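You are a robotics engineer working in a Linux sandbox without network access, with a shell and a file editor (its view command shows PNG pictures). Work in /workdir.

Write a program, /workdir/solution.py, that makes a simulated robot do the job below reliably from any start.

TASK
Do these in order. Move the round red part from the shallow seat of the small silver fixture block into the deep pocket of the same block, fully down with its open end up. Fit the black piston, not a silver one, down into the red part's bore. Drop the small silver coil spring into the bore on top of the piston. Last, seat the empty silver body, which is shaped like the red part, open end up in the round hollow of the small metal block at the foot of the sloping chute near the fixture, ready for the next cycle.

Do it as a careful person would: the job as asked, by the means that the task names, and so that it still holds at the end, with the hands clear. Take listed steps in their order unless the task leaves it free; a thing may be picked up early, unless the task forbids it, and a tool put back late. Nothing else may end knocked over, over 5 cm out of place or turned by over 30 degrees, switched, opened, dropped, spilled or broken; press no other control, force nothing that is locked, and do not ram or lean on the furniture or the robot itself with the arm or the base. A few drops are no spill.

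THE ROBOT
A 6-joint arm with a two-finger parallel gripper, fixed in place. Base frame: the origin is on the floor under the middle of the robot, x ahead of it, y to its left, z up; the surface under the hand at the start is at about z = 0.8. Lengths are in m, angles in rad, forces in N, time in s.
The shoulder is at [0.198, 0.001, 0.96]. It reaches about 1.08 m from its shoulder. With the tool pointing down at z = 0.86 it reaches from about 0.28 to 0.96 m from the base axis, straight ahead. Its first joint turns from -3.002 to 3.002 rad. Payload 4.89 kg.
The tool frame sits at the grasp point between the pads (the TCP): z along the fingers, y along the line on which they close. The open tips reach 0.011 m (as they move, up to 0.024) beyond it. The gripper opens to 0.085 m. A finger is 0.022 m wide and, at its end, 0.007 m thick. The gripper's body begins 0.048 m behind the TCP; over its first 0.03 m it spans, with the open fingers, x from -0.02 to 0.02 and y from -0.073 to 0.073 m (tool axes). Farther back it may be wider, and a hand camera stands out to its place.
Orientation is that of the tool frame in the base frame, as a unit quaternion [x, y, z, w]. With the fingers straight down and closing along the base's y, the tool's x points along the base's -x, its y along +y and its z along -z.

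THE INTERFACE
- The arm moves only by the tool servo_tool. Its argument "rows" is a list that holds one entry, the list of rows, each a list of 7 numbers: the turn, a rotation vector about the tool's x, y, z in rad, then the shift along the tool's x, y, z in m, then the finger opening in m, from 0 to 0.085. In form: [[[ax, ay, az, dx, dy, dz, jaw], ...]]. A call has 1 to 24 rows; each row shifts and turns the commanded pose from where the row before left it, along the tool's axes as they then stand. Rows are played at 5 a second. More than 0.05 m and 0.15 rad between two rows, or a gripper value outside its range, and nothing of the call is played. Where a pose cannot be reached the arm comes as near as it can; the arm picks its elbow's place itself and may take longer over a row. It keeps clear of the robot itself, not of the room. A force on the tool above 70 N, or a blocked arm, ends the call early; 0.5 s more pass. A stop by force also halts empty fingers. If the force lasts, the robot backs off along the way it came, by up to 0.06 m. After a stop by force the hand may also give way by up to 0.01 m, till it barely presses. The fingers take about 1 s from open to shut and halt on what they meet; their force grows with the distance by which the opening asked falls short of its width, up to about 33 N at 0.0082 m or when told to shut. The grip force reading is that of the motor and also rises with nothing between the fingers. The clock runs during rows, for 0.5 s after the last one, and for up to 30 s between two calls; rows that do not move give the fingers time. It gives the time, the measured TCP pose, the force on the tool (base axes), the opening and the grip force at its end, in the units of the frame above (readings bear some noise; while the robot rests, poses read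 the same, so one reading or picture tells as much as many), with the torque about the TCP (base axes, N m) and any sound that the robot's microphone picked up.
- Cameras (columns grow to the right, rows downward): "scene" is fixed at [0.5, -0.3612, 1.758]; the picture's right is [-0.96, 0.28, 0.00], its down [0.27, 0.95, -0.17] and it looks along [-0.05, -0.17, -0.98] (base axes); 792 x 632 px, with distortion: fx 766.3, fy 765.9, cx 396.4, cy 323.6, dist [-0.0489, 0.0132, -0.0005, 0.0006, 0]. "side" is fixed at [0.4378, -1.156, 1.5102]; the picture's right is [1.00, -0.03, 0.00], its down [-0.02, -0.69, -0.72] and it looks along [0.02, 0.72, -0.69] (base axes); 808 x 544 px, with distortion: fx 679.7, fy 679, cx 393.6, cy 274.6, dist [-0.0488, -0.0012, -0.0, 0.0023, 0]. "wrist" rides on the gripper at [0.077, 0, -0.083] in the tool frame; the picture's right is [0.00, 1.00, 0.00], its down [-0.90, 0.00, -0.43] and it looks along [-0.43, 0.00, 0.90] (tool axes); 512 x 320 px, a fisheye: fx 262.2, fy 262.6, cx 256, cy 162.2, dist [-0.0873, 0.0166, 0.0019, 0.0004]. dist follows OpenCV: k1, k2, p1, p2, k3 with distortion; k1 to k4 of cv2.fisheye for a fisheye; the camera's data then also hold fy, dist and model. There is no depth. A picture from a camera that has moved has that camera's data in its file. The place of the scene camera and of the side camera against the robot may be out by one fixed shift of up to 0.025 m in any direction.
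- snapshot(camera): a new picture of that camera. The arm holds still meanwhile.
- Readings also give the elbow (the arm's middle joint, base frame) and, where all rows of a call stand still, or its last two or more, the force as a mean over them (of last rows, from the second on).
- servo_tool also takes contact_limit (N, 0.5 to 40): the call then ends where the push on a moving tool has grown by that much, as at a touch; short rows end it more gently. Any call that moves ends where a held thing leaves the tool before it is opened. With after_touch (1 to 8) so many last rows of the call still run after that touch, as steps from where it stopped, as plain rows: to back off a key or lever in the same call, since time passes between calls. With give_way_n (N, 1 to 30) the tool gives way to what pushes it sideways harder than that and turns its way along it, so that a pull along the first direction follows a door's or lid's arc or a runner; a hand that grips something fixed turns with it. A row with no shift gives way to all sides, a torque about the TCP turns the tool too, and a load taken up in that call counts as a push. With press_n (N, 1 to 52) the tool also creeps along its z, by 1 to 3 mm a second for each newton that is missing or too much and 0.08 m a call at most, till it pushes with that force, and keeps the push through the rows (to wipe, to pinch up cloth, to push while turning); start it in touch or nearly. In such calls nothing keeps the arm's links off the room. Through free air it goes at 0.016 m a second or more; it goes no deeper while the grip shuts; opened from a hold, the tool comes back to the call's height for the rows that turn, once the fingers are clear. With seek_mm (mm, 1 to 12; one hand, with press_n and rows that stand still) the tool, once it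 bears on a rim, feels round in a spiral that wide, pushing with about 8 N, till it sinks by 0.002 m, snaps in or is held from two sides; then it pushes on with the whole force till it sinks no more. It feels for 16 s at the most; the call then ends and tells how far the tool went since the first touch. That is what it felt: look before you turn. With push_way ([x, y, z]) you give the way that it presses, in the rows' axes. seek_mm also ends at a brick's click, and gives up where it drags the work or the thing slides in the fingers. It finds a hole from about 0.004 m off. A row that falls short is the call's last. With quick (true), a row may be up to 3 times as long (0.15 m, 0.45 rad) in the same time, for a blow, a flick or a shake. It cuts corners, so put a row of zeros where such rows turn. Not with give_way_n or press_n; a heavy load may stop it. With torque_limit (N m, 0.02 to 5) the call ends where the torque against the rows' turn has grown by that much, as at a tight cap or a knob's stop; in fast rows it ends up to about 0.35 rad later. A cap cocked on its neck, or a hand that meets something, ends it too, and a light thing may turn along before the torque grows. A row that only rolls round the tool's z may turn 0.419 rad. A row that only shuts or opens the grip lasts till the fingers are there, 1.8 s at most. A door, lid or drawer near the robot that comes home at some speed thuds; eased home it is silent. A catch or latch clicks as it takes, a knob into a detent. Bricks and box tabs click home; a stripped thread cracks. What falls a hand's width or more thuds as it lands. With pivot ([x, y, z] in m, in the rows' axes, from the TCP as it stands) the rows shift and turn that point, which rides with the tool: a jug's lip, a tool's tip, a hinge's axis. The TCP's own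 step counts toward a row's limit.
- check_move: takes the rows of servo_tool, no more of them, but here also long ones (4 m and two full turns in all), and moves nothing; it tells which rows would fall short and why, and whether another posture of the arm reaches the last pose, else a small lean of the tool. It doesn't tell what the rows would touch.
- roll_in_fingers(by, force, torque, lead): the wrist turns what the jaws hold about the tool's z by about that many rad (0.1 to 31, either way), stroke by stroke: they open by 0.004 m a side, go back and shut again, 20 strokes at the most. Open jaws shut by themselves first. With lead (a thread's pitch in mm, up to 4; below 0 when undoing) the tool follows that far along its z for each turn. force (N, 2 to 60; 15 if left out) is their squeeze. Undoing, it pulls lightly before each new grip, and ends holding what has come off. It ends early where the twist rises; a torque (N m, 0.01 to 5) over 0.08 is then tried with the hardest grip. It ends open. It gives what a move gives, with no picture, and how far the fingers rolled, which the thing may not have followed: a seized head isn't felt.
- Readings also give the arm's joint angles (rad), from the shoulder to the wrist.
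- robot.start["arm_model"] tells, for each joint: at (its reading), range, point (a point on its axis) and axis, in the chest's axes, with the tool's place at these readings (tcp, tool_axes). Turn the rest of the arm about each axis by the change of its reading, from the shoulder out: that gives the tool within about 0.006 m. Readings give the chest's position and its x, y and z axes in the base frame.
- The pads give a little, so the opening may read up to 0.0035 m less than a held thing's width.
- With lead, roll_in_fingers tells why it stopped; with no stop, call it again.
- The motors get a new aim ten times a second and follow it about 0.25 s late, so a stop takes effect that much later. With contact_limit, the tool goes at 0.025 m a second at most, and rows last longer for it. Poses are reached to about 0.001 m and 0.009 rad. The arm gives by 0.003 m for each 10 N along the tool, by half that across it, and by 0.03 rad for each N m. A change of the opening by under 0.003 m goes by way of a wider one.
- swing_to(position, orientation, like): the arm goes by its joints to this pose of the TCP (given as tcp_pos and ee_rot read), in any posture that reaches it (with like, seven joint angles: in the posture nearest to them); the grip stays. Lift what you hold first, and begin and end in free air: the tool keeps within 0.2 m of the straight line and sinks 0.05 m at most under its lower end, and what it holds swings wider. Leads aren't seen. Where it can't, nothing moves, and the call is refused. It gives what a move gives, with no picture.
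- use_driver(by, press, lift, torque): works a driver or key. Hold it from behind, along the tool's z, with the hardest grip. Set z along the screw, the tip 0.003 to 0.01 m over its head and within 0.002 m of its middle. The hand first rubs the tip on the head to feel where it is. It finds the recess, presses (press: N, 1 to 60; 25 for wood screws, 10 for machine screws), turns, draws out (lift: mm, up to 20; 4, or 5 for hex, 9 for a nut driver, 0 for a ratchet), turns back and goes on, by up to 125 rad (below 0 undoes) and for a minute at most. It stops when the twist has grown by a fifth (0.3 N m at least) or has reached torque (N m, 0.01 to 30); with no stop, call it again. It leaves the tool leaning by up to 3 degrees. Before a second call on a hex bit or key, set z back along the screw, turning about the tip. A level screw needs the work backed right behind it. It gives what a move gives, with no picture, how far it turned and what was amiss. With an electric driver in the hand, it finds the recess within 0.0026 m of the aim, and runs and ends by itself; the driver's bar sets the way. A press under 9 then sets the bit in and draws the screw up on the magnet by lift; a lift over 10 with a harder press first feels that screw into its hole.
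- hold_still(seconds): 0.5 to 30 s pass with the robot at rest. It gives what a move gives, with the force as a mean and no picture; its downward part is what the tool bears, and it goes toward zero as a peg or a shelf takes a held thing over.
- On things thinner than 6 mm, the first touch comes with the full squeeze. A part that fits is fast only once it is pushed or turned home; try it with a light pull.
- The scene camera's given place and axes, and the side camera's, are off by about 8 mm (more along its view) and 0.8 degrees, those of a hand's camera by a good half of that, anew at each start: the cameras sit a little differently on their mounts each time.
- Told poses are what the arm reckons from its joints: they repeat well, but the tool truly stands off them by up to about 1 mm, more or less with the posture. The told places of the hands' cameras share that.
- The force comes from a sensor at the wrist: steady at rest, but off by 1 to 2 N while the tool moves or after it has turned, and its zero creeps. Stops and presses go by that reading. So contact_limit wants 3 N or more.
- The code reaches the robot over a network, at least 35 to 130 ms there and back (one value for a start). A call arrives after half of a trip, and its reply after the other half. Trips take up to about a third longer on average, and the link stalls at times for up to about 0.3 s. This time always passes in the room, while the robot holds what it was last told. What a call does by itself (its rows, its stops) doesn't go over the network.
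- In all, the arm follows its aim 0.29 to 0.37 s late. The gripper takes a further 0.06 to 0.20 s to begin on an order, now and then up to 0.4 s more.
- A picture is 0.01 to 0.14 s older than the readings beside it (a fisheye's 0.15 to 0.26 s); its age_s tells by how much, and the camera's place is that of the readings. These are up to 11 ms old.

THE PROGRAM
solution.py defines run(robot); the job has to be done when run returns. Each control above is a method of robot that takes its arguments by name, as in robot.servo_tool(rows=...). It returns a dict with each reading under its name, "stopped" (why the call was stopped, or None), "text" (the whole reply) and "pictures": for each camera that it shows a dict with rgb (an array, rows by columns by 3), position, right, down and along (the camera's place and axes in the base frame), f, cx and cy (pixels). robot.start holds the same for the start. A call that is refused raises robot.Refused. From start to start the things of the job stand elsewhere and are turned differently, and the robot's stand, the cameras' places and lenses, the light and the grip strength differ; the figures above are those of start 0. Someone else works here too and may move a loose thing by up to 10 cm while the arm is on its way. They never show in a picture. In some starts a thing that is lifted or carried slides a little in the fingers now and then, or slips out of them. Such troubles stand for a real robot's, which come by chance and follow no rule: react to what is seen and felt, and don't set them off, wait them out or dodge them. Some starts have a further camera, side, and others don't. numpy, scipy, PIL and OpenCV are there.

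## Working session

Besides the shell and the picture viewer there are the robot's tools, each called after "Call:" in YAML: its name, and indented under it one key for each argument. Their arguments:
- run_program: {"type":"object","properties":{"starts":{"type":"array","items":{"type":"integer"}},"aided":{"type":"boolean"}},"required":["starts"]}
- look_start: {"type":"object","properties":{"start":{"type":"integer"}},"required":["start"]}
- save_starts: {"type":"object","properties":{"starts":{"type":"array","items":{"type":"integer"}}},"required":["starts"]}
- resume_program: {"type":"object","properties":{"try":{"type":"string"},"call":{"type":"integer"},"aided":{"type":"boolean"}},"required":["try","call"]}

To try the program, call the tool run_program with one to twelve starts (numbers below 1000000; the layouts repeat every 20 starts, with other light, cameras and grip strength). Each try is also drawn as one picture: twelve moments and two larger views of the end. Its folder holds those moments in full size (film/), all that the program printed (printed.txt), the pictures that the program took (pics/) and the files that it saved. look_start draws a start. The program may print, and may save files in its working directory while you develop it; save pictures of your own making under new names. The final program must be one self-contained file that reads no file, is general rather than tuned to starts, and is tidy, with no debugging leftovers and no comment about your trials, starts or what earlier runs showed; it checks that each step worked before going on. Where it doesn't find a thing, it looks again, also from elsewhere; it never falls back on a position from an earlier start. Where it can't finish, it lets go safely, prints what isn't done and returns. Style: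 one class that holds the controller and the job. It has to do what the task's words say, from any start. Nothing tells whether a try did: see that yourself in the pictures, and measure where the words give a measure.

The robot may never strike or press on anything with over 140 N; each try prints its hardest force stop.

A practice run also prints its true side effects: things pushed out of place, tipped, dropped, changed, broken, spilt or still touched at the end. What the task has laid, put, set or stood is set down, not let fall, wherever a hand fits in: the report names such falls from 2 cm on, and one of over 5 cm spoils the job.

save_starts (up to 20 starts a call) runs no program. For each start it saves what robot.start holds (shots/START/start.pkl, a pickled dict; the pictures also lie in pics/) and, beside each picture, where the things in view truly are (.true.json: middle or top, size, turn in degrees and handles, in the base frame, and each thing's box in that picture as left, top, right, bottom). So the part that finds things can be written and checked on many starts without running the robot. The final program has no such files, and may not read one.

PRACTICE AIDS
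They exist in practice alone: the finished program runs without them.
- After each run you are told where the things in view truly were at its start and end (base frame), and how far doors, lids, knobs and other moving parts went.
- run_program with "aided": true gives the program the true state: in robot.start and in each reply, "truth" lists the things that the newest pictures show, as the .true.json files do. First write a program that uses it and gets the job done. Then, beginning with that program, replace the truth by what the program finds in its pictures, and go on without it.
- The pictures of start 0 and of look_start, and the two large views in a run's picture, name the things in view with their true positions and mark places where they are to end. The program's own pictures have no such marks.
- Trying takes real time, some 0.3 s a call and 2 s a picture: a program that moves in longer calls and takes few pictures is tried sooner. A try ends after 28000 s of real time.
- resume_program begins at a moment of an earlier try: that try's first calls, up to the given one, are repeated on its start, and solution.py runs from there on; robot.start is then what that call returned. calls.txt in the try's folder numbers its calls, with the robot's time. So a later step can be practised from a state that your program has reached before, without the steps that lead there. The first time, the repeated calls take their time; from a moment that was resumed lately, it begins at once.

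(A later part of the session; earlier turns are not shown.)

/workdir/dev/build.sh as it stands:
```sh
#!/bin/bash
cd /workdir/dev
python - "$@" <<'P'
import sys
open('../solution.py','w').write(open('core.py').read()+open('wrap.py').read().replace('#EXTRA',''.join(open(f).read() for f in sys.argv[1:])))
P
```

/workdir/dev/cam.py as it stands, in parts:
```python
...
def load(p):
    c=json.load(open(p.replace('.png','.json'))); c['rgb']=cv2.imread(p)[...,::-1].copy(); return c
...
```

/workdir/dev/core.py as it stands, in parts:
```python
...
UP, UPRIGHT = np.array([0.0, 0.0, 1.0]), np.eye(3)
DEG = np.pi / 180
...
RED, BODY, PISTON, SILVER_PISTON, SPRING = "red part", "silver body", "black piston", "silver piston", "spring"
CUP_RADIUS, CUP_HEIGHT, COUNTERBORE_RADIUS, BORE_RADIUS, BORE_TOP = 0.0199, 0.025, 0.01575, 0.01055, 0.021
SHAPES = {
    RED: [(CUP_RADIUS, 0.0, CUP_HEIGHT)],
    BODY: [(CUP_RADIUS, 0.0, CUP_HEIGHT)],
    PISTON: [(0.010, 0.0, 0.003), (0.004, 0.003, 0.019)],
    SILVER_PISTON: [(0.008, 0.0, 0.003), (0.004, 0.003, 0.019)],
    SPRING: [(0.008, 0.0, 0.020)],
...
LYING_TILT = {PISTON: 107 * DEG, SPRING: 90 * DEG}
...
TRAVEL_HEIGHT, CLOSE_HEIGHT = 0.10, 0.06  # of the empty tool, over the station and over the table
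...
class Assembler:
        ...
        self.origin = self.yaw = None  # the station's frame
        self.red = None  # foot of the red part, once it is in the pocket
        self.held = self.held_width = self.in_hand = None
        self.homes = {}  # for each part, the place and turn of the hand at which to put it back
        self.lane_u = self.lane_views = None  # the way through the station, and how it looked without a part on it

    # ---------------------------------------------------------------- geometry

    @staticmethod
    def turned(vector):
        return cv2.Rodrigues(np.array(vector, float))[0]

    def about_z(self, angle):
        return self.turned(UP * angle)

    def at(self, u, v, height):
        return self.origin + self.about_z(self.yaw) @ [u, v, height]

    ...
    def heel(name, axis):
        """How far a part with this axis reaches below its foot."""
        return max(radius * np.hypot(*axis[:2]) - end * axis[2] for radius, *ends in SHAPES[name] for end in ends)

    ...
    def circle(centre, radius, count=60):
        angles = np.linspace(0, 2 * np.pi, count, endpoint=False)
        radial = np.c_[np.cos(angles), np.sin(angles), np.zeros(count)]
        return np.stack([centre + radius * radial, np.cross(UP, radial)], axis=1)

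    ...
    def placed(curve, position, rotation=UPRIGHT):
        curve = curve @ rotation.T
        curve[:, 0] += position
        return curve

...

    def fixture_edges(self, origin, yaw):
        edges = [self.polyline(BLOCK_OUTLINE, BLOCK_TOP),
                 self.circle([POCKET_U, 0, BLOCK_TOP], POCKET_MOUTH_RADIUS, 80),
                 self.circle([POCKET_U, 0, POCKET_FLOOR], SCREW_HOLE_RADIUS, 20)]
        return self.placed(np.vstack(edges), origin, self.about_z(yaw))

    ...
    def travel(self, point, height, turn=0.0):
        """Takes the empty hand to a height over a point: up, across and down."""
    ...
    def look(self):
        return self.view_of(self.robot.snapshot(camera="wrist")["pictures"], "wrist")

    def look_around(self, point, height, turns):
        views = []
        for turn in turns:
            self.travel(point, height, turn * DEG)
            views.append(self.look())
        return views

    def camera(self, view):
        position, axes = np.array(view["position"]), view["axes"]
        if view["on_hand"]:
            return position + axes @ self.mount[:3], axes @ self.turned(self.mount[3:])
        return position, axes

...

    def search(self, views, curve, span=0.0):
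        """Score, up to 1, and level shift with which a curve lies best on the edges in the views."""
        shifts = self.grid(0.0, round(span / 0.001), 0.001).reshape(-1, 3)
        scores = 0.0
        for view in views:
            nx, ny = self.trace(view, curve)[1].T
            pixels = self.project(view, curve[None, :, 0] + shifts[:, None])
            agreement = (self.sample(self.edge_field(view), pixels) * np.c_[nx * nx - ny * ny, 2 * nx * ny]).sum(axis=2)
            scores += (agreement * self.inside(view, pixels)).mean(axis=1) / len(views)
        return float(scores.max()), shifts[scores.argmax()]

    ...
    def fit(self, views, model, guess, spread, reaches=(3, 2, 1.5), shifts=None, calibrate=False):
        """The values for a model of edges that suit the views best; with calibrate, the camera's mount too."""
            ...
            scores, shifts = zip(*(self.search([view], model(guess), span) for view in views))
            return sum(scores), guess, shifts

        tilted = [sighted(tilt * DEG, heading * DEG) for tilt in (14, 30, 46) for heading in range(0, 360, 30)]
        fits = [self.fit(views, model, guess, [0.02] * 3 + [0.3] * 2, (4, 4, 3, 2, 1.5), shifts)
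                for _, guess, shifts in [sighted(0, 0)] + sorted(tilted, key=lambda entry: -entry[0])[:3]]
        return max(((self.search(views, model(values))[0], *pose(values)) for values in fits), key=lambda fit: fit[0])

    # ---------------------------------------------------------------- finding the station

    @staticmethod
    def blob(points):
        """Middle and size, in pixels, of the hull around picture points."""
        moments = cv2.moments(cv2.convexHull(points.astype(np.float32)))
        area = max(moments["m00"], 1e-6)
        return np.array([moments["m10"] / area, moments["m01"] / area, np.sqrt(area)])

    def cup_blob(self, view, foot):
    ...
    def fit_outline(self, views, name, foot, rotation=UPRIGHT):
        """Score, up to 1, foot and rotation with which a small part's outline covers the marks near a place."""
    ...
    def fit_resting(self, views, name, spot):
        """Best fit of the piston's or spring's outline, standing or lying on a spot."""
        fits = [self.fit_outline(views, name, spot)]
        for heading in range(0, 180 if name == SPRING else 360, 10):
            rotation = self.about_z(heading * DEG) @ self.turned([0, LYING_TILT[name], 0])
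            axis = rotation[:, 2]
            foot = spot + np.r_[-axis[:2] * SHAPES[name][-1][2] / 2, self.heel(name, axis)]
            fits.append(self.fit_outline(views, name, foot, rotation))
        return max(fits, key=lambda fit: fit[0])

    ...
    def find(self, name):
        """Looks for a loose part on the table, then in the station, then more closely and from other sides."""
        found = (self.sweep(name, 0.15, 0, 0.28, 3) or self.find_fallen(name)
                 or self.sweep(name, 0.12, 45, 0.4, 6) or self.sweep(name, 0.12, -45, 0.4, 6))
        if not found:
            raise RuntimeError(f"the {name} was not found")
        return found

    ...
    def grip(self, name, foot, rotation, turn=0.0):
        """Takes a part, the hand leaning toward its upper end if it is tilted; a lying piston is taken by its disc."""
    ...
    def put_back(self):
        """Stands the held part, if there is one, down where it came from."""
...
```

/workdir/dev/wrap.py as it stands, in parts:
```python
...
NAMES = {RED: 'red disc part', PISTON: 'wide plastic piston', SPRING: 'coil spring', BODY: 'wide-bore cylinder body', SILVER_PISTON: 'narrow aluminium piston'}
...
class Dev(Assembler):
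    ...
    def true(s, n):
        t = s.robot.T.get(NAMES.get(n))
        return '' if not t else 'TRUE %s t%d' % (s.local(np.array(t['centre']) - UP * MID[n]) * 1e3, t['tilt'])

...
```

Call:
run_program:
  starts: [210,211,212,213,214,215,216,217,218,219]

```text
start 210: the program ran to its end; ended at 372 s after 230 calls; force stops 0; side effects: none; picture: runs/023_start210/film.png
truly, at the start (base frame, m): red disc part middle [0.534, -0.683, 0.839], turned -135.0 degrees; deep fixture pocket top [0.568, -0.649, 0.814], turned -135.0 degrees; wide plastic piston middle [0.313, -0.384, 0.809], turned 126.0 degrees; bore of the red disc part top [0.534, -0.683, 0.829], turned -135.0 degrees; coil spring middle [0.137, -0.798, 0.806], turned 20.0 degrees; wide-bore cylinder body middle [0.233, -0.486, 0.812], turned 112.0 degrees; pick-up nest top [0.667, -0.574, 0.83], turned 9.0 degrees; narrow aluminium piston middle [0.338, -0.471, 0.809], turned -135.0 degrees
truly, at the end (base frame, m): red disc part middle [0.568, -0.649, 0.826], turned -135.0 degrees; deep fixture pocket top [0.568, -0.649, 0.814], turned -135.0 degrees; wide plastic piston middle [0.489, -0.59, 0.809], turned 151.0 degrees; bore of the red disc part top [0.568, -0.649, 0.816], turned -135.0 degrees; coil spring middle [0.137, -0.798, 0.806], turned 20.0 degrees; wide-bore cylinder body middle [0.233, -0.486, 0.812], turned 112.0 degrees; pick-up nest top [0.667, -0.574, 0.83], turned 9.0 degrees; narrow aluminium piston middle [0.338, -0.471, 0.809], turned -135.0 degrees; spring feeder slide middle [0.421, -0.809, 0.826], slid to 0.0 (shut 0.0, open 0.066)
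truly, parts that move: spring feeder slide slides from 0 (shut) to 66 (open) mm: 0 at the start, 0 to 0 on the way, 0 at the end; upper coils slides from 0 (shut) to 8 (open) mm: 0 at the start, 0 to 0 on the way, 0 at the end; clamp knob turns from 0 (shut) to 180 (open) degrees: 0 at the start, 0 to 0 on the way, 0 at the end; slotted stop bar slides from 0 (shut) to 40 (open) mm: 0 at the start, 0 to 0 on the way, 0 at the end; height probe slides from 0 (shut) to 64 (open) mm: 0 at the start, 0 to 0 on the way, 0 at the end
Stopped: the black piston has fallen where the fingers don't fit
Not done: black piston into the bore; spring onto the piston; silver body into the block at the chute

start 211: the program ran to its end; ended at 356 s after 223 calls; force stops 0; side effects: none; picture: runs/023_start211/film.png
truly, at the start (base frame, m): red disc part middle [0.57, -0.718, 0.839], turned -135.0 degrees; deep fixture pocket top [0.604, -0.685, 0.814], turned -135.0 degrees; wide plastic piston middle [0.44, -0.542, 0.809], turned 166.0 degrees; bore of the red disc part top [0.57, -0.718, 0.829], turned -135.0 degrees; coil spring middle [0.242, -0.573, 0.806], turned 110.0 degrees; wide-bore cylinder body middle [0.142, -0.754, 0.812], turned 8.0 degrees; pick-up nest top [0.703, -0.609, 0.83], turned 9.0 degrees; narrow aluminium piston middle [0.443, -0.436, 0.809], turned -135.0 degrees
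truly, at the end (base frame, m): red disc part middle [0.603, -0.685, 0.826], turned -135.0 degrees; deep fixture pocket top [0.604, -0.685, 0.814], turned -135.0 degrees; wide plastic piston middle [0.603, -0.685, 0.825], turned 173.0 degrees; bore of the red disc part top [0.603, -0.685, 0.816], turned -135.0 degrees; coil spring middle [0.603, -0.685, 0.825], turned 109.0 degrees; wide-bore cylinder body middle [0.704, -0.609, 0.842], turned 61.0 degrees; pick-up nest top [0.703, -0.609, 0.83], turned 9.0 degrees; narrow aluminium piston middle [0.443, -0.436, 0.809], turned -135.0 degrees; upper coils middle [0.603, -0.685, 0.833], slid to 0.0 (shut 0.0, open 0.008); clamp knob middle [0.842, -0.566, 0.818], turned to 0.0 degrees (shut 0.0, open 180.0)
truly, parts that move: upper coils slides from 0 (shut) to 8 (open) mm: 0 at the start, 0 to 0.1 on the way, 0 at the end; spring feeder slide slides from 0 (shut) to 66 (open) mm: 0 at the start, 0 to 0 on the way, 0 at the end; slotted stop bar slides from 0 (shut) to 40 (open) mm: 0 at the start, 0 to 0 on the way, 0 at the end; cap pusher slides from 0 (shut) to 83 (open) mm: 0 at the start, 0 to 0 on the way, 0 at the end; clamp knob turns from 0 (shut) to 180 (open) degrees: 0 at the start, 0 to 0 on the way, 0 at the end; height probe slides from 0 (shut) to 64 (open) mm: 0 at the start, 0 to 0 on the way, 0 at the end; press ram slides from 0 (shut) to 40 (open) mm: 0 at the start, 0 to 0 on the way, 0 at the end; press lever turns from 0 (shut) to 100 (open) degrees: -0 at the start, -0 to -0 on the way, -0 at the end

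start 212: the program ran to its end; ended at 381 s after 240 calls; force stops 0; side effects: none; picture: runs/023_start212/film.png
truly, at the start (base frame, m): red disc part middle [0.534, -0.683, 0.839], turned -135.0 degrees; deep fixture pocket top [0.568, -0.649, 0.814], turned -135.0 degrees; wide plastic piston middle [0.597, -0.269, 0.809], turned 67.0 degrees; bore of the red disc part top [0.534, -0.683, 0.829], turned -135.0 degrees; coil spring middle [0.456, -0.453, 0.806], turned 104.0 degrees; wide-bore cylinder body middle [0.218, -0.607, 0.812], turned -64.0 degrees; pick-up nest top [0.667, -0.574, 0.83], turned 9.0 degrees; narrow aluminium piston middle [0.504, -0.305, 0.809], turned -135.0 degrees; upper coils middle [0.456, -0.453, 0.814], slid to 0.0 (shut 0.0, open 0.008)
truly, at the end (base frame, m): red disc part middle [0.569, -0.649, 0.826], turned -135.0 degrees; deep fixture pocket top [0.568, -0.649, 0.814], turned -135.0 degrees; wide plastic piston middle [0.569, -0.649, 0.825], turned 64.0 degrees; bore of the red disc part top [0.569, -0.649, 0.816], turned -135.0 degrees; coil spring middle [0.569, -0.649, 0.825], turned 99.0 degrees; wide-bore cylinder body middle [0.669, -0.574, 0.842], turned -11.0 degrees; pick-up nest top [0.667, -0.574, 0.83], turned 9.0 degrees; narrow aluminium piston middle [0.504, -0.305, 0.809], turned -135.0 degrees; upper coils middle [0.569, -0.649, 0.833], slid to 0.0 (shut 0.0, open 0.008); clamp knob middle [0.806, -0.53, 0.818], turned to 0.0 degrees (shut 0.0, open 180.0)
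truly, parts that move: upper coils slides from 0 (shut) to 8 (open) mm: 0 at the start, 0 to 0 on the way, 0 at the end; spring feeder slide slides from 0 (shut) to 66 (open) mm: 0 at the start, 0 to 0 on the way, 0 at the end; clamp knob turns from 0 (shut) to 180 (open) degrees: 0 at the start, 0 to 0 on the way, 0 at the end; slotted stop bar slides from 0 (shut) to 40 (open) mm: 0 at the start, 0 to 0 on the way, 0 at the end; height probe slides from 0 (shut) to 64 (open) mm: 0 at the start, 0 to 0 on the way, 0 at the end; cap pusher slides from 0 (shut) to 83 (open) mm: 0 at the start, 0 to 0 on the way, 0 at the end; press ram slides from 0 (shut) to 40 (open) mm: 0 at the start, 0 to 0 on the way, 0 at the end

start 213: the program ran to its end; ended at 488 s after 330 calls; force stops 0; side effects: none; picture: runs/023_start213/film.png
truly, at the start (base frame, m): red disc part middle [0.605, -0.683, 0.839], turned -135.0 degrees; deep fixture pocket top [0.639, -0.649, 0.814], turned -135.0 degrees; wide plastic piston middle [0.551, -0.422, 0.809], turned 109.0 degrees; bore of the red disc part top [0.605, -0.683, 0.829], turned -135.0 degrees; coil spring middle [0.3, -0.431, 0.806], turned -121.0 degrees; wide-bore cylinder body middle [0.193, -0.745, 0.812], turned -76.0 degrees; pick-up nest top [0.738, -0.574, 0.83], turned 9.0 degrees; narrow aluminium piston middle [0.492, -0.388, 0.809], turned -135.0 degrees
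truly, at the end (base frame, m): red disc part middle [0.638, -0.649, 0.826], turned -135.0 degrees; deep fixture pocket top [0.639, -0.649, 0.814], turned -135.0 degrees; wide plastic piston middle [0.639, -0.649, 0.825], turned 98.0 degrees; bore of the red disc part top [0.638, -0.649, 0.816], turned -135.0 degrees; coil spring middle [0.639, -0.65, 0.825], turned -125.0 degrees; wide-bore cylinder body middle [0.541, -0.465, 0.82], turned -14.0 degrees; pick-up nest top [0.738, -0.574, 0.83], turned 9.0 degrees; spring feeder slide middle [0.492, -0.809, 0.826], slid to 0.0 (shut 0.0, open 0.066)
truly, parts that move: upper coils slides from 0 (shut) to 8 (open) mm: 0 at the start, 0 to 0 on the way, 0 at the end; spring feeder slide slides from 0 (shut) to 66 (open) mm: 0 at the start, 0 to 0 on the way, 0 at the end; clamp knob turns from 0 (shut) to 180 (open) degrees: 0 at the start, 0 to 0 on the way, 0 at the end; slotted stop bar slides from 0 (shut) to 40 (open) mm: 0 at the start, 0 to 0 on the way, 0 at the end; height probe slides from 0 (shut) to 64 (open) mm: 0 at the start, 0 to 0 on the way, 0 at the end; cap pusher slides from 0 (shut) to 83 (open) mm: 0 at the start, 0 to 0 on the way, 0 at the end; press ram slides from 0 (shut) to 40 (open) mm: 0 at the start, 0 to 0 on the way, 0 at the end
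Stopped: the silver body was not found
Not done: silver body into the block at the chute

start 214: the program ran to its end; ended at 365 s after 222 calls; force stops 0; side effects: none; picture: runs/023_start214/film.png
truly, at the start (base frame, m): red disc part middle [0.57, -0.718, 0.839], turned -135.0 degrees; deep fixture pocket top [0.604, -0.685, 0.814], turned -135.0 degrees; wide plastic piston middle [0.186, -0.631, 0.809], turned 32.0 degrees; bore of the red disc part top [0.57, -0.718, 0.829], turned -135.0 degrees; coil spring middle [0.244, -0.715, 0.806], turned 131.0 degrees; wide-bore cylinder body middle [0.13, -0.732, 0.812], turned -13.0 degrees; pick-up nest top [0.703, -0.609, 0.83], turned 9.0 degrees; narrow aluminium piston middle [0.396, -0.484, 0.809], turned -135.0 degrees; upper coils middle [0.244, -0.715, 0.814], slid to 0.0 (shut 0.0, open 0.008)
truly, at the end (base frame, m): red disc part middle [0.603, -0.684, 0.826], turned -135.0 degrees; deep fixture pocket top [0.604, -0.685, 0.814], turned -135.0 degrees; wide plastic piston middle [0.604, -0.685, 0.825], turned 20.0 degrees; bore of the red disc part top [0.603, -0.684, 0.816], turned -135.0 degrees; coil spring middle [0.604, -0.684, 0.825], turned 128.0 degrees; wide-bore cylinder body middle [0.704, -0.609, 0.842], turned 40.0 degrees; pick-up nest top [0.703, -0.609, 0.83], turned 9.0 degrees; narrow aluminium piston middle [0.396, -0.484, 0.809], turned -135.0 degrees; upper coils middle [0.604, -0.684, 0.833], slid to 0.0 (shut 0.0, open 0.008); clamp knob middle [0.842, -0.566, 0.818], turned to 0.0 degrees (shut 0.0, open 180.0)
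truly, parts that move: upper coils slides from 0 (shut) to 8 (open) mm: 0 at the start, 0 to 0 on the way, 0 at the end; spring feeder slide slides from 0 (shut) to 66 (open) mm: 0 at the start, 0 to 0 on the way, 0 at the end; clamp knob turns from 0 (shut) to 180 (open) degrees: 0 at the start, 0 to 0 on the way, 0 at the end; slotted stop bar slides from 0 (shut) to 40 (open) mm: 0 at the start, 0 to 0 on the way, 0 at the end; height probe slides from 0 (shut) to 64 (open) mm: 0 at the start, 0 to 0 on the way, 0 at the end; cap pusher slides from 0 (shut) to 83 (open) mm: 0 at the start, 0 to 0 on the way, 0 at the end; press ram slides from 0 (shut) to 40 (open) mm: 0 at the start, 0 to 0 on the way, 0 at the end

start 215: the program ran to its end; ended at 347 s after 218 calls; force stops 0; side effects: none; picture: runs/023_start215/film.png
truly, at the start (base frame, m): red disc part middle [0.499, -0.647, 0.839], turned -135.0 degrees; deep fixture pocket top [0.533, -0.614, 0.814], turned -135.0 degrees; wide plastic piston middle [0.37, -0.46, 0.809], turned -87.0 degrees; bore of the red disc part top [0.499, -0.647, 0.829], turned -135.0 degrees; coil spring middle [0.468, -0.368, 0.806], turned 75.0 degrees; wide-bore cylinder body middle [0.107, -0.531, 0.812], turned -23.0 degrees; pick-up nest top [0.632, -0.538, 0.83], turned 9.0 degrees; narrow aluminium piston middle [0.465, -0.323, 0.809], turned -135.0 degrees; upper coils middle [0.468, -0.368, 0.814], slid to 0.0 (shut 0.0, open 0.008)
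truly, at the end (base frame, m): red disc part middle [0.533, -0.613, 0.826], turned -135.0 degrees; deep fixture pocket top [0.533, -0.614, 0.814], turned -135.0 degrees; wide plastic piston middle [0.533, -0.613, 0.825], turned -76.0 degrees; bore of the red disc part top [0.533, -0.613, 0.816], turned -135.0 degrees; coil spring middle [0.533, -0.614, 0.825], turned 79.0 degrees; wide-bore cylinder body middle [0.634, -0.538, 0.842], turned 32.0 degrees; pick-up nest top [0.632, -0.538, 0.83], turned 9.0 degrees; narrow aluminium piston middle [0.465, -0.323, 0.809], turned -135.0 degrees; upper coils middle [0.533, -0.614, 0.833], slid to 0.0 (shut 0.0, open 0.008); clamp knob middle [0.771, -0.495, 0.818], turned to 0.0 degrees (shut 0.0, open 180.0)
truly, parts that move: upper coils slides from 0 (shut) to 8 (open) mm: 0 at the start, 0 to 0 on the way, 0 at the end; spring feeder slide slides from 0 (shut) to 66 (open) mm: 0 at the start, 0 to 0 on the way, 0 at the end; clamp knob turns from 0 (shut) to 180 (open) degrees: 0 at the start, 0 to 0 on the way, 0 at the end; slotted stop bar slides from 0 (shut) to 40 (open) mm: 0 at the start, 0 to 0 on the way, 0 at the end; height probe slides from 0 (shut) to 64 (open) mm: 0 at the start, 0 to 0 on the way, 0 at the end; cap pusher slides from 0 (shut) to 83 (open) mm: 0 at the start, 0 to 0 on the way, 0 at the end; press ram slides from 0 (shut) to 40 (open) mm: 0 at the start, 0 to 0 on the way, 0 at the end

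start 216: the program ran to its end; ended at 380 s after 238 calls; force stops 0; side effects: none; picture: runs/023_start216/film.png
truly, at the start (base frame, m): red disc part middle [0.534, -0.612, 0.839], turned -135.0 degrees; deep fixture pocket top [0.568, -0.579, 0.814], turned -135.0 degrees; wide plastic piston middle [0.414, -0.399, 0.809], turned -166.0 degrees; bore of the red disc part top [0.534, -0.612, 0.829], turned -135.0 degrees; coil spring middle [0.191, -0.447, 0.806], turned -2.0 degrees; wide-bore cylinder body middle [0.159, -0.383, 0.812], turned 13.0 degrees; pick-up nest top [0.667, -0.503, 0.83], turned 9.0 degrees; narrow aluminium piston middle [0.41, -0.328, 0.809], turned -135.0 degrees; height probe middle [0.941, -0.276, 0.897], slid to 0.0 (shut 0.0, open 0.064); clamp knob middle [0.806, -0.46, 0.818], turned to 0.0 degrees (shut 0.0, open 180.0); slotted stop bar middle [0.837, -0.429, 0.806], slid to 0.0 (shut 0.0, open 0.04)
truly, at the end (base frame, m): red disc part middle [0.568, -0.579, 0.826], turned -135.0 degrees; deep fixture pocket top [0.568, -0.579, 0.814], turned -135.0 degrees; wide plastic piston middle [0.569, -0.579, 0.825], turned -159.0 degrees; bore of the red disc part top [0.568, -0.579, 0.816], turned -135.0 degrees; coil spring middle [0.568, -0.579, 0.825], turned -36.0 degrees; wide-bore cylinder body middle [0.669, -0.502, 0.842], turned 69.0 degrees; pick-up nest top [0.667, -0.503, 0.83], turned 9.0 degrees; narrow aluminium piston middle [0.41, -0.328, 0.809], turned -135.0 degrees; upper coils middle [0.568, -0.579, 0.833], slid to 0.0 (shut 0.0, open 0.008); clamp knob middle [0.806, -0.46, 0.818], turned to 0.0 degrees (shut 0.0, open 180.0)
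truly, parts that move: height probe slides from 0 (shut) to 64 (open) mm: 0 at the start, 0 to 0 on the way, 0 at the end; clamp knob turns from 0 (shut) to 180 (open) degrees: 0 at the start, 0 to 0 on the way, 0 at the end; slotted stop bar slides from 0 (shut) to 40 (open) mm: 0 at the start, 0 to 0 on the way, 0 at the end; upper coils slides from 0 (shut) to 8 (open) mm: 0 at the start, 0 to 0.1 on the way, 0 at the end; spring feeder slide slides from 0 (shut) to 66 (open) mm: 0 at the start, 0 to 0 on the way, 0 at the end; press ram slides from 0 (shut) to 40 (open) mm: 0 at the start, 0 to 0 on the way, 0 at the end; press lever turns from 0 (shut) to 100 (open) degrees: -0 at the start, -0 to -0 on the way, -0 at the end

start 217: the program ran to its end; ended at 395 s after 238 calls; force stops 0; side effects: none; picture: runs/023_start217/film.png
truly, at the start (base frame, m): red disc part middle [0.534, -0.683, 0.839], turned -135.0 degrees; deep fixture pocket top [0.568, -0.649, 0.814], turned -135.0 degrees; wide plastic piston middle [0.383, -0.346, 0.809], turned -164.0 degrees; bore of the red disc part top [0.534, -0.683, 0.829], turned -135.0 degrees; coil spring middle [0.29, -0.559, 0.806], turned 97.0 degrees; wide-bore cylinder body middle [0.303, -0.636, 0.812], turned -130.0 degrees; pick-up nest top [0.667, -0.574, 0.83], turned 9.0 degrees; upper coils middle [0.29, -0.559, 0.814], slid to 0.0 (shut 0.0, open 0.008)
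truly, at the end (base frame, m): red disc part middle [0.568, -0.649, 0.826], turned -127.0 degrees; deep fixture pocket top [0.568, -0.649, 0.814], turned -135.0 degrees; wide plastic piston middle [0.569, -0.649, 0.825], turned -152.0 degrees; bore of the red disc part top [0.568, -0.649, 0.816], turned -127.0 degrees; coil spring middle [0.569, -0.649, 0.825], turned 101.0 degrees; wide-bore cylinder body middle [0.667, -0.574, 0.842], turned -72.0 degrees; pick-up nest top [0.667, -0.574, 0.83], turned 9.0 degrees; narrow aluminium piston middle [0.39, -0.419, 0.809], turned -135.0 degrees; upper coils middle [0.569, -0.649, 0.833], slid to 0.0 (shut 0.0, open 0.008); clamp knob middle [0.806, -0.53, 0.818], turned to 0.0 degrees (shut 0.0, open 180.0)
truly, parts that move: upper coils slides from 0 (shut) to 8 (open) mm: 0 at the start, 0 to 0 on the way, 0 at the end; spring feeder slide slides from 0 (shut) to 66 (open) mm: 0 at the start, 0 to 0 on the way, 0 at the end; clamp knob turns from 0 (shut) to 180 (open) degrees: 0 at the start, 0 to 0 on the way, 0 at the end; slotted stop bar slides from 0 (shut) to 40 (open) mm: 0 at the start, 0 to 0 on the way, 0 at the end; height probe slides from 0 (shut) to 64 (open) mm: 0 at the start, 0 to 0 on the way, 0 at the end; cap pusher slides from 0 (shut) to 83 (open) mm: 0 at the start, 0 to 0 on the way, 0 at the end; press ram slides from 0 (shut) to 40 (open) mm: 0 at the start, 0 to 0 on the way, 0 at the end

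start 218: the program ran to its end; ended at 490 s after 306 calls; force stops 0; side effects: none; picture: runs/023_start218/film.png
truly, at the start (base frame, m): red disc part middle [0.534, -0.753, 0.839], turned -135.0 degrees; deep fixture pocket top [0.568, -0.72, 0.814], turned -135.0 degrees; wide plastic piston middle [0.474, -0.426, 0.809], turned 154.0 degrees; bore of the red disc part top [0.534, -0.753, 0.829], turned -135.0 degrees; coil spring middle [0.327, -0.448, 0.806], turned -160.0 degrees; wide-bore cylinder body middle [0.141, -0.672, 0.812], turned 74.0 degrees; pick-up nest top [0.667, -0.644, 0.83], turned 9.0 degrees; upper coils middle [0.327, -0.448, 0.814], slid to 0.0 (shut 0.0, open 0.008)
truly, at the end (base frame, m): red disc part middle [0.568, -0.72, 0.826], turned -135.0 degrees; deep fixture pocket top [0.568, -0.72, 0.814], turned -135.0 degrees; wide plastic piston middle [0.569, -0.719, 0.825], turned 179.0 degrees; bore of the red disc part top [0.568, -0.72, 0.816], turned -135.0 degrees; coil spring middle [0.567, -0.718, 0.833], turned 109.0 degrees; wide-bore cylinder body middle [0.669, -0.644, 0.842], turned 128.0 degrees; pick-up nest top [0.667, -0.644, 0.83], turned 9.0 degrees; narrow aluminium piston middle [0.534, -0.463, 0.809], turned -135.0 degrees; upper coils middle [0.567, -0.718, 0.825], slid to 0.0 (shut 0.0, open 0.008); clamp knob middle [0.806, -0.601, 0.818], turned to 0.0 degrees (shut 0.0, open 180.0)
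truly, parts that move: upper coils slides from 0 (shut) to 8 (open) mm: 0 at the start, 0 to 0.5 on the way, 0 at the end; spring feeder slide slides from 0 (shut) to 66 (open) mm: 0 at the start, 0 to 0 on the way, 0 at the end; clamp knob turns from 0 (shut) to 180 (open) degrees: 0 at the start, 0 to 0 on the way, 0 at the end; slotted stop bar slides from 0 (shut) to 40 (open) mm: 0 at the start, 0 to 0 on the way, 0 at the end; height probe slides from 0 (shut) to 64 (open) mm: 0 at the start, 0 to 0 on the way, 0 at the end; cap pusher slides from 0 (shut) to 83 (open) mm: 0 at the start, 0 to 0 on the way, 0 at the end; press ram slides from 0 (shut) to 40 (open) mm: 0 at the start, 0 to 0 on the way, 0 at the end

start 219: the program ran to its end; ended at 367 s after 228 calls; force stops 0; side effects: none; picture: runs/023_start219/film.png
truly, at the start (base frame, m): red disc part middle [0.57, -0.647, 0.839], turned -135.0 degrees; deep fixture pocket top [0.604, -0.614, 0.814], turned -135.0 degrees; wide plastic piston middle [0.257, -0.346, 0.809], turned 89.0 degrees; bore of the red disc part top [0.57, -0.647, 0.829], turned -135.0 degrees; coil spring middle [0.371, -0.539, 0.806], turned -111.0 degrees; wide-bore cylinder body middle [0.17, -0.594, 0.812], turned 162.0 degrees; pick-up nest top [0.703, -0.538, 0.83], turned 9.0 degrees; narrow aluminium piston middle [0.441, -0.228, 0.809], turned -135.0 degrees
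truly, at the end (base frame, m): red disc part middle [0.603, -0.614, 0.826], turned -136.0 degrees; deep fixture pocket top [0.604, -0.614, 0.814], turned -135.0 degrees; wide plastic piston middle [0.603, -0.613, 0.825], turned 102.0 degrees; bore of the red disc part top [0.603, -0.614, 0.816], turned -136.0 degrees; coil spring middle [0.604, -0.615, 0.825], turned -109.0 degrees; wide-bore cylinder body middle [0.703, -0.538, 0.842], turned -138.0 degrees; pick-up nest top [0.703, -0.538, 0.83], turned 9.0 degrees; narrow aluminium piston middle [0.441, -0.228, 0.809], turned -135.0 degrees; upper coils middle [0.604, -0.615, 0.833], slid to 0.0 (shut 0.0, open 0.008); clamp knob middle [0.842, -0.495, 0.818], turned to 0.0 degrees (shut 0.0, open 180.0)
truly, parts that move: upper coils slides from 0 (shut) to 8 (open) mm: 0 at the start, 0 to 0 on the way, 0 at the end; spring feeder slide slides from 0 (shut) to 66 (open) mm: 0 at the start, 0 to 0 on the way, 0 at the end; clamp knob turns from 0 (shut) to 180 (open) degrees: 0 at the start, 0 to 0 on the way, 0 at the end; slotted stop bar slides from 0 (shut) to 40 (open) mm: 0 at the start, 0 to 0 on the way, 0 at the end; height probe slides from 0 (shut) to 64 (open) mm: 0 at the start, 0 to 0 on the way, 0 at the end; cap pusher slides from 0 (shut) to 83 (open) mm: 0 at the start, 0 to 0 on the way, 0 at the end; press ram slides from 0 (shut) to 40 (open) mm: 0 at the start, 0 to 0 on the way, 0 at the end
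```

```bash
cd /workdir && cat > dev/where.py <<'P'
import json,glob,sys,numpy as np
o=np.array([float(sys.argv[2]),float(sys.argv[3]),.8]);c=np.cos(np.pi/4);R=np.array([[c,-c,0],[c,c,0],[0,0,1]])
out=[]
for f in sorted(glob.glob(sys.argv[1]+'/pics/*_wrist.json')):
    j=json.load(open(f));p=np.array(j['position']);a=np.array(j['along']);d=np.array(j['down'])
    x=-0.9*d-0.43*a; z=-0.43*d+0.9*a
    t=(p-0.077*x+0.083*z-o)@R*1e3; xl=x@R
    out.append('%s(%d,%d,%d|%d)'%(f.split('/')[-1][:3],*t,np.degrees(np.arctan2(xl[1],xl[0]))-90))
print(' '.join(out[int(sys.argv[4]):int(sys.argv[5])]))
P
python dev/where.py runs/023_start210 .534 -.683 18 99; python dev/where.py runs/023_start213 .605 -.683 52 76
```

```text
077(0,209,149|0) 080(0,359,150|0) 083(54,369,60|-44) 086(54,368,60|45) 088(54,369,60|0) 092(0,360,150|0) 095(74,313,60|-44) 098(74,313,60|45) 100(73,314,60|0) 118(24,0,120|0) 121(46,5,100|-59) 124(46,5,100|59) 126(46,4,100|0) 129(113,0,99|-269) 131(47,0,100|0) 135(0,210,149|0) 138(0,359,150|0) 141(-82,347,60|-44) 144(-82,347,60|45) 146(-81,348,60|0) 149(0,359,149|0) 152(-280,359,150|0) 155(-62,349,60|-44) 157(-63,348,60|44) 160(-63,348,60|0) 163(-279,359,150|0) 165(-279,209,150|0) 168(280,209,149|0) 170(280,360,149|0) 174(48,60,120|-84) 177(147,59,120|0) 179(47,60,120|84) 181(-52,59,120|0) 183(47,60,120|0) 188(0,329,200|0)
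202(31,244,60|0) 222(23,0,119|0) 225(46,4,100|-60) 228(46,4,100|59) 230(45,4,100|0) 232(111,0,100|89) 234(47,0,100|0) 236(171,-16,110|-35) 239(170,-17,110|53) 241(171,60,120|-85) 243(271,58,120|0) 245(171,59,119|84) 247(71,60,120|0) 249(171,59,120|0) 254(280,210,150|0) 256(280,359,150|0) 258(0,359,151|0) 260(0,209,150|0) 262(-279,210,150|0) 265(-334,247,60|-44) 268(-334,248,60|44) 270(-334,247,60|0) 285(280,209,150|0) 287(280,359,150|0)
```

```bash
cd /workdir && python - <<'P'
import cv2,numpy as np
ims=[]
for d,n in ((210,174),(210,179),(210,183),(213,285)):
    im=cv2.imread('runs/023_start%d/pics/%03d_wrist.png'%(d,n)); cv2.putText(im,'%d/%d'%(d,n),(5,20),0,.7,(0,255,255),2); ims.append(im)
cv2.imwrite('dev/a.png',np.vstack([np.hstack(ims[i:i+2]) for i in range(0,4,2)]))
P
sed -n '184,232p' runs/023_start210/calls.txt | awk '{printf "%s:%s ", $1,$2}'
```

```text
184:289.2 185:290.3 186:291.4 187:296.6 188:298.9 189:300.1 190:301.4 191:302.4 192:303.5 193:304.6 194:308.4 195:310.4 196:313.9 197:314.9 198:316.0 199:317.1 200:318.2 201:322.0 202:323.9 203:325.0 204:326.3 205:327.4 206:328.5 207:329.6 208:333.4 209:335.3 210:336.4 211:337.5 212:338.6 213:339.6 214:340.7 215:344.6 216:346.4 217:347.5 218:348.6 219:352.5 220:354.4 221:355.5 222:356.8 223:357.9 224:359.0 225:360.1 226:363.9 227:365.7 228:367.2 229:370.7 230:372.0 
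```

View /workdir/dev/a.png

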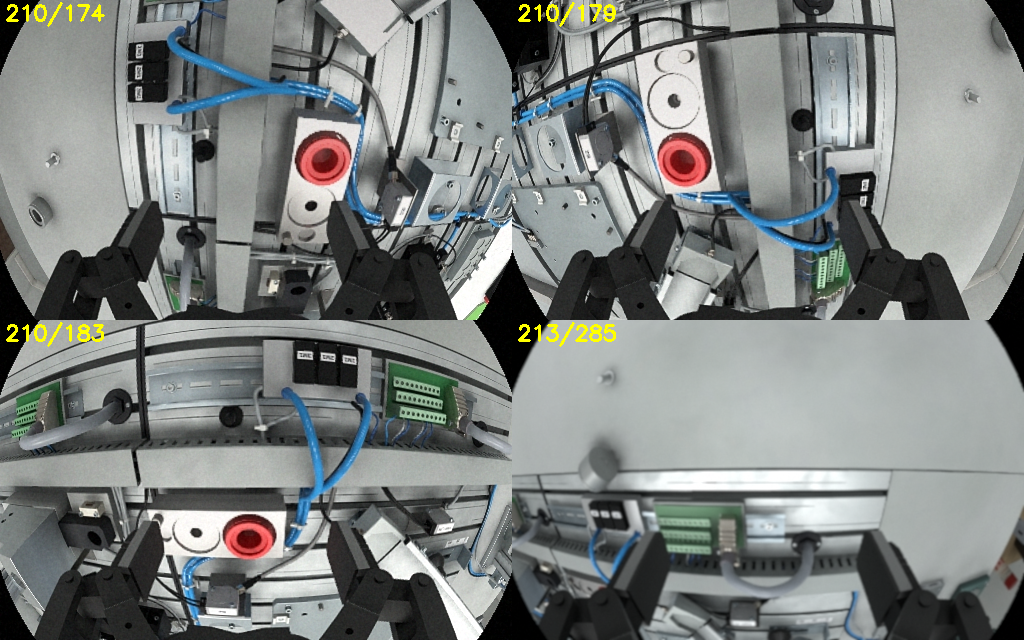

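```bash
cd /workdir && python - <<'P'
s=open('dev/core.py').read()
def rep(a,b):
    global s
    assert s.count(a)==1,a
    s=s.replace(a,b)
rep('''    def fixture_edges(self, origin, yaw):''','''    def cup_contour(self, foot, rotation, view):
        """The edges of a cup that a view shows, whichever way the cup lies."""
        eye = (self.camera(view)[0] - foot) @ rotation
        edges = [self.circle(UP * CUP_HEIGHT, COUNTERBORE_RADIUS)] if eye[2] > CUP_HEIGHT else []
        for level, faces_eye in ((0, eye[2] < 0), (CUP_HEIGHT, eye[2] > CUP_HEIGHT)):
            rim = self.circle(UP * level, CUP_RADIUS)
            edges.append(rim[faces_eye | (rim[:, 0, :2] @ eye[:2] > CUP_RADIUS ** 2)])
        flank = np.array([[[CUP_RADIUS, 0, level], UP] for level in np.linspace(0.002, CUP_HEIGHT - 0.002, 12)])
        bearing, aside = np.arctan2(eye[1], eye[0]), np.arccos(min(CUP_RADIUS / np.hypot(*eye[:2]), 1))
        edges += [self.placed(flank, 0.0, self.about_z(angle)) for angle in (bearing + aside, bearing - aside)]
        return self.placed(np.vstack(edges), foot, rotation)

    def fixture_edges(self, origin, yaw):''')
rep('''    def search(self, views, curve, span=0.0):
        """Score, up to 1, and level shift with which a curve lies best on the edges in the views."""''',
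'''    def search(self, views, edges, span=0.0):
        """Score, up to 1, and level shift with which a curve, or one made for each view, lies best on their edges."""''')
rep('''        for view in views:
            nx, ny = self.trace''','''        for view in views:
            curve = edges(view) if callable(edges) else edges
            nx, ny = self.trace''')
rep('''    # ---------------------------------------------------------------- finding the station
''','''    def fit_toppled_cup(self, views, spot):
        """Score, foot and rotation of a cup that lies on its side or upside down near a spot."""
        fits = []
        for tilt, heading in [(180, 0)] + [(90, heading) for heading in range(0, 360, 10)]:
            foot, rotation = self.resting(BODY, spot, tilt * DEG, heading * DEG)
            score, shift = self.search(views, partial(self.cup_contour, foot, rotation), 0.022)
            fits.append((score, foot + shift, rotation))
        return max(fits, key=lambda fit: fit[0])

    # ---------------------------------------------------------------- finding the station
''')
rep('''import cv2
''','''from functools import partial

import cv2
''')
rep('''    @staticmethod
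    def grid(centre''','''    def resting(self, name, spot, tilt, heading):
        """Pose of a tilted part that rests on the level of a spot with its middle over it."""
        rotation = self.about_z(heading) @ self.turned([0, tilt, 0])
        axis = rotation[:, 2]
        return spot + np.r_[-axis[:2] * SHAPES[name][-1][2] / 2, self.heel(name, axis)], rotation

    @staticmethod
    def grid(centre''')
rep('''            rotation = self.about_z(heading * DEG) @ self.turned([0, LYING_TILT[name], 0])
            axis = rotation[:, 2]
            foot = spot + np.r_[-axis[:2] * SHAPES[name][-1][2] / 2, self.heel(name, axis)]
            fits.append(self.fit_outline(views, name, foot, rotation))
''','''            fits.append(self.fit_outline(views, name, *self.resting(name, spot, LYING_TILT[name], heading * DEG)))
''')
open('dev/core.py','w').write(s)
open('dev/x7.py','w').write('''Dev.fill_bore = lambda self, name: True
Dev.seat_red = lambda self, pose: True
def ready_body(self):
    rng = np.random.default_rng(int(abs(self.mount[0]) * 1e7))
    self.lane_u = .17
    foot, rotation, turn = self.find(BODY)
    centre = foot + UP * .0125; heading = self.yaw + np.pi / 2 + turn
    for k in range(2):
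        rot = self.about_z(heading) @ self.turned([0, 90 * DEG, 0])
        self.travel(centre, .1)
        self.grip(BODY, centre - rot[:, 2] * .0125, rot)
        turn = rng.uniform(-1.2, 1.2); heading = self.yaw + np.pi / 2 + turn
        self.homes[BODY] = self.homes[BODY][0], turn
        self.put_back()
        self.travel(centre, .1); self.look()
        centre = np.array(self.robot.T[NAMES[BODY]]['centre']); print('>> tipped', self.true(BODY), np.degrees(heading))
        self.tags.append('close%d:%f' % (k, heading)); self.look_around(centre, CLOSE_HEIGHT, (-90, -45, 45, 90, 0)); self.tags.pop()
        self.tags.append('far%d:%f' % (k, heading))
        for du, dv, h, t in ((.12, .05, .15, 0), (-.03, -.06, .15, 0), (.06, 0, .12, 45)): self.look_around(centre + self.about_z(self.yaw) @ [du, dv, 0], h, [t])
        self.tags.pop()
    return True
Dev.ready_body = ready_body
''')
P
awk 'length>120' dev/core.py; dev/build.sh x7.py
```

```text
(no output)
```

Call:
run_program:
  starts: [213,210,1]
  aided: true

```text
start 213: the program ran to its end; ended at 162 s after 106 calls; force stops 0; side effects: none; picture: runs/024_start213/film.png
truly, at the start (base frame, m): red disc part middle [0.605, -0.683, 0.839], turned -135.0 degrees; deep fixture pocket top [0.639, -0.649, 0.814], turned -135.0 degrees; wide plastic piston middle [0.551, -0.422, 0.809], turned 109.0 degrees; bore of the red disc part top [0.605, -0.683, 0.829], turned -135.0 degrees; coil spring middle [0.3, -0.431, 0.806], turned -121.0 degrees; wide-bore cylinder body middle [0.193, -0.745, 0.812], turned -76.0 degrees; pick-up nest top [0.738, -0.574, 0.83], turned 9.0 degrees; narrow aluminium piston middle [0.492, -0.388, 0.809], turned -135.0 degrees
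truly, at the end (base frame, m): red disc part middle [0.605, -0.683, 0.839], turned -135.0 degrees; deep fixture pocket top [0.639, -0.649, 0.814], turned -135.0 degrees; wide plastic piston middle [0.551, -0.422, 0.809], turned 109.0 degrees; bore of the red disc part top [0.605, -0.683, 0.829], turned -135.0 degrees; coil spring middle [0.3, -0.431, 0.806], turned -121.0 degrees; wide-bore cylinder body middle [0.209, -0.762, 0.812], turned 129.0 degrees; pick-up nest top [0.738, -0.574, 0.83], turned 9.0 degrees; upper coils middle [0.3, -0.431, 0.814], slid to 0.0 (shut 0.0, open 0.008); spring feeder slide middle [0.492, -0.809, 0.826], slid to 0.0 (shut 0.0, open 0.066); narrow aluminium piston middle [0.492, -0.388, 0.809], turned -135.0 degrees
truly, parts that move: upper coils slides from 0 (shut) to 8 (open) mm: 0 at the start, 0 to 0 on the way, 0 at the end; spring feeder slide slides from 0 (shut) to 66 (open) mm: 0 at the start, 0 to 0 on the way, 0 at the end; clamp knob turns from 0 (shut) to 180 (open) degrees: 0 at the start, 0 to 0 on the way, 0 at the end; slotted stop bar slides from 0 (shut) to 40 (open) mm: 0 at the start, 0 to 0 on the way, 0 at the end; cap pusher slides from 0 (shut) to 83 (open) mm: 0 at the start, 0 to 0 on the way, 0 at the end

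start 210: the program ran to its end; ended at 187 s after 118 calls; force stops 0; side effects: none; picture: runs/024_start210/film.png
truly, at the start (base frame, m): red disc part middle [0.534, -0.683, 0.839], turned -135.0 degrees; deep fixture pocket top [0.568, -0.649, 0.814], turned -135.0 degrees; wide plastic piston middle [0.313, -0.384, 0.809], turned 126.0 degrees; bore of the red disc part top [0.534, -0.683, 0.829], turned -135.0 degrees; coil spring middle [0.137, -0.798, 0.806], turned 20.0 degrees; wide-bore cylinder body middle [0.233, -0.486, 0.812], turned 112.0 degrees; pick-up nest top [0.667, -0.574, 0.83], turned 9.0 degrees; narrow aluminium piston middle [0.338, -0.471, 0.809], turned -135.0 degrees
truly, at the end (base frame, m): red disc part middle [0.534, -0.683, 0.839], turned -135.0 degrees; deep fixture pocket top [0.568, -0.649, 0.814], turned -135.0 degrees; wide plastic piston middle [0.313, -0.384, 0.809], turned 126.0 degrees; bore of the red disc part top [0.534, -0.683, 0.829], turned -135.0 degrees; coil spring middle [0.137, -0.798, 0.806], turned 20.0 degrees; wide-bore cylinder body middle [0.314, -0.432, 0.812], turned -70.0 degrees; pick-up nest top [0.667, -0.574, 0.83], turned 9.0 degrees; narrow aluminium piston middle [0.338, -0.471, 0.809], turned -135.0 degrees; spring feeder slide middle [0.421, -0.809, 0.826], slid to 0.0 (shut 0.0, open 0.066)
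truly, parts that move: spring feeder slide slides from 0 (shut) to 66 (open) mm: 0 at the start, 0 to 0 on the way, 0 at the end; upper coils slides from 0 (shut) to 8 (open) mm: 0 at the start, 0 to 0 on the way, 0 at the end; clamp knob turns from 0 (shut) to 180 (open) degrees: 0 at the start, 0 to 0 on the way, 0 at the end; slotted stop bar slides from 0 (shut) to 40 (open) mm: 0 at the start, 0 to 0 on the way, 0 at the end

start 1: the program ran to its end; ended at 171 s after 108 calls; force stops 0; side effects: none; picture: runs/024_start1/film.png
truly, at the start (base frame, m): red disc part middle [0.57, -0.718, 0.839], turned -135.0 degrees; deep fixture pocket top [0.604, -0.685, 0.814], turned -135.0 degrees; wide plastic piston middle [0.38, -0.5, 0.809], turned 25.0 degrees; bore of the red disc part top [0.57, -0.718, 0.829], turned -135.0 degrees; coil spring middle [0.341, -0.619, 0.806], turned -32.0 degrees; wide-bore cylinder body middle [0.213, -0.503, 0.812], turned -35.0 degrees; pick-up nest top [0.703, -0.609, 0.83], turned 9.0 degrees; upper coils middle [0.341, -0.619, 0.814], slid to 0.0 (shut 0.0, open 0.008); spring feeder slide middle [0.457, -0.844, 0.826], slid to 0.0 (shut 0.0, open 0.066); narrow aluminium piston middle [0.47, -0.329, 0.809], turned -135.0 degrees
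truly, at the end (base frame, m): red disc part middle [0.57, -0.718, 0.839], turned -135.0 degrees; deep fixture pocket top [0.604, -0.685, 0.814], turned -135.0 degrees; wide plastic piston middle [0.38, -0.5, 0.809], turned 25.0 degrees; bore of the red disc part top [0.57, -0.718, 0.829], turned -135.0 degrees; coil spring middle [0.341, -0.619, 0.806], turned -32.0 degrees; wide-bore cylinder body middle [0.23, -0.517, 0.812], turned 152.0 degrees; pick-up nest top [0.703, -0.609, 0.83], turned 9.0 degrees; upper coils middle [0.341, -0.619, 0.814], slid to 0.0 (shut 0.0, open 0.008); narrow aluminium piston middle [0.47, -0.329, 0.809], turned -135.0 degrees; spring feeder slide middle [0.457, -0.844, 0.826], slid to 0.0 (shut 0.0, open 0.066)
truly, parts that move: upper coils slides from 0 (shut) to 8 (open) mm: 0 at the start, 0 to 0 on the way, 0 at the end; spring feeder slide slides from 0 (shut) to 66 (open) mm: 0 at the start, 0 to 0 on the way, 0 at the end; clamp knob turns from 0 (shut) to 180 (open) degrees: 0 at the start, 0 to 0 on the way, 0 at the end; slotted stop bar slides from 0 (shut) to 40 (open) mm: 0 at the start, 0 to 0 on the way, 0 at the end
```

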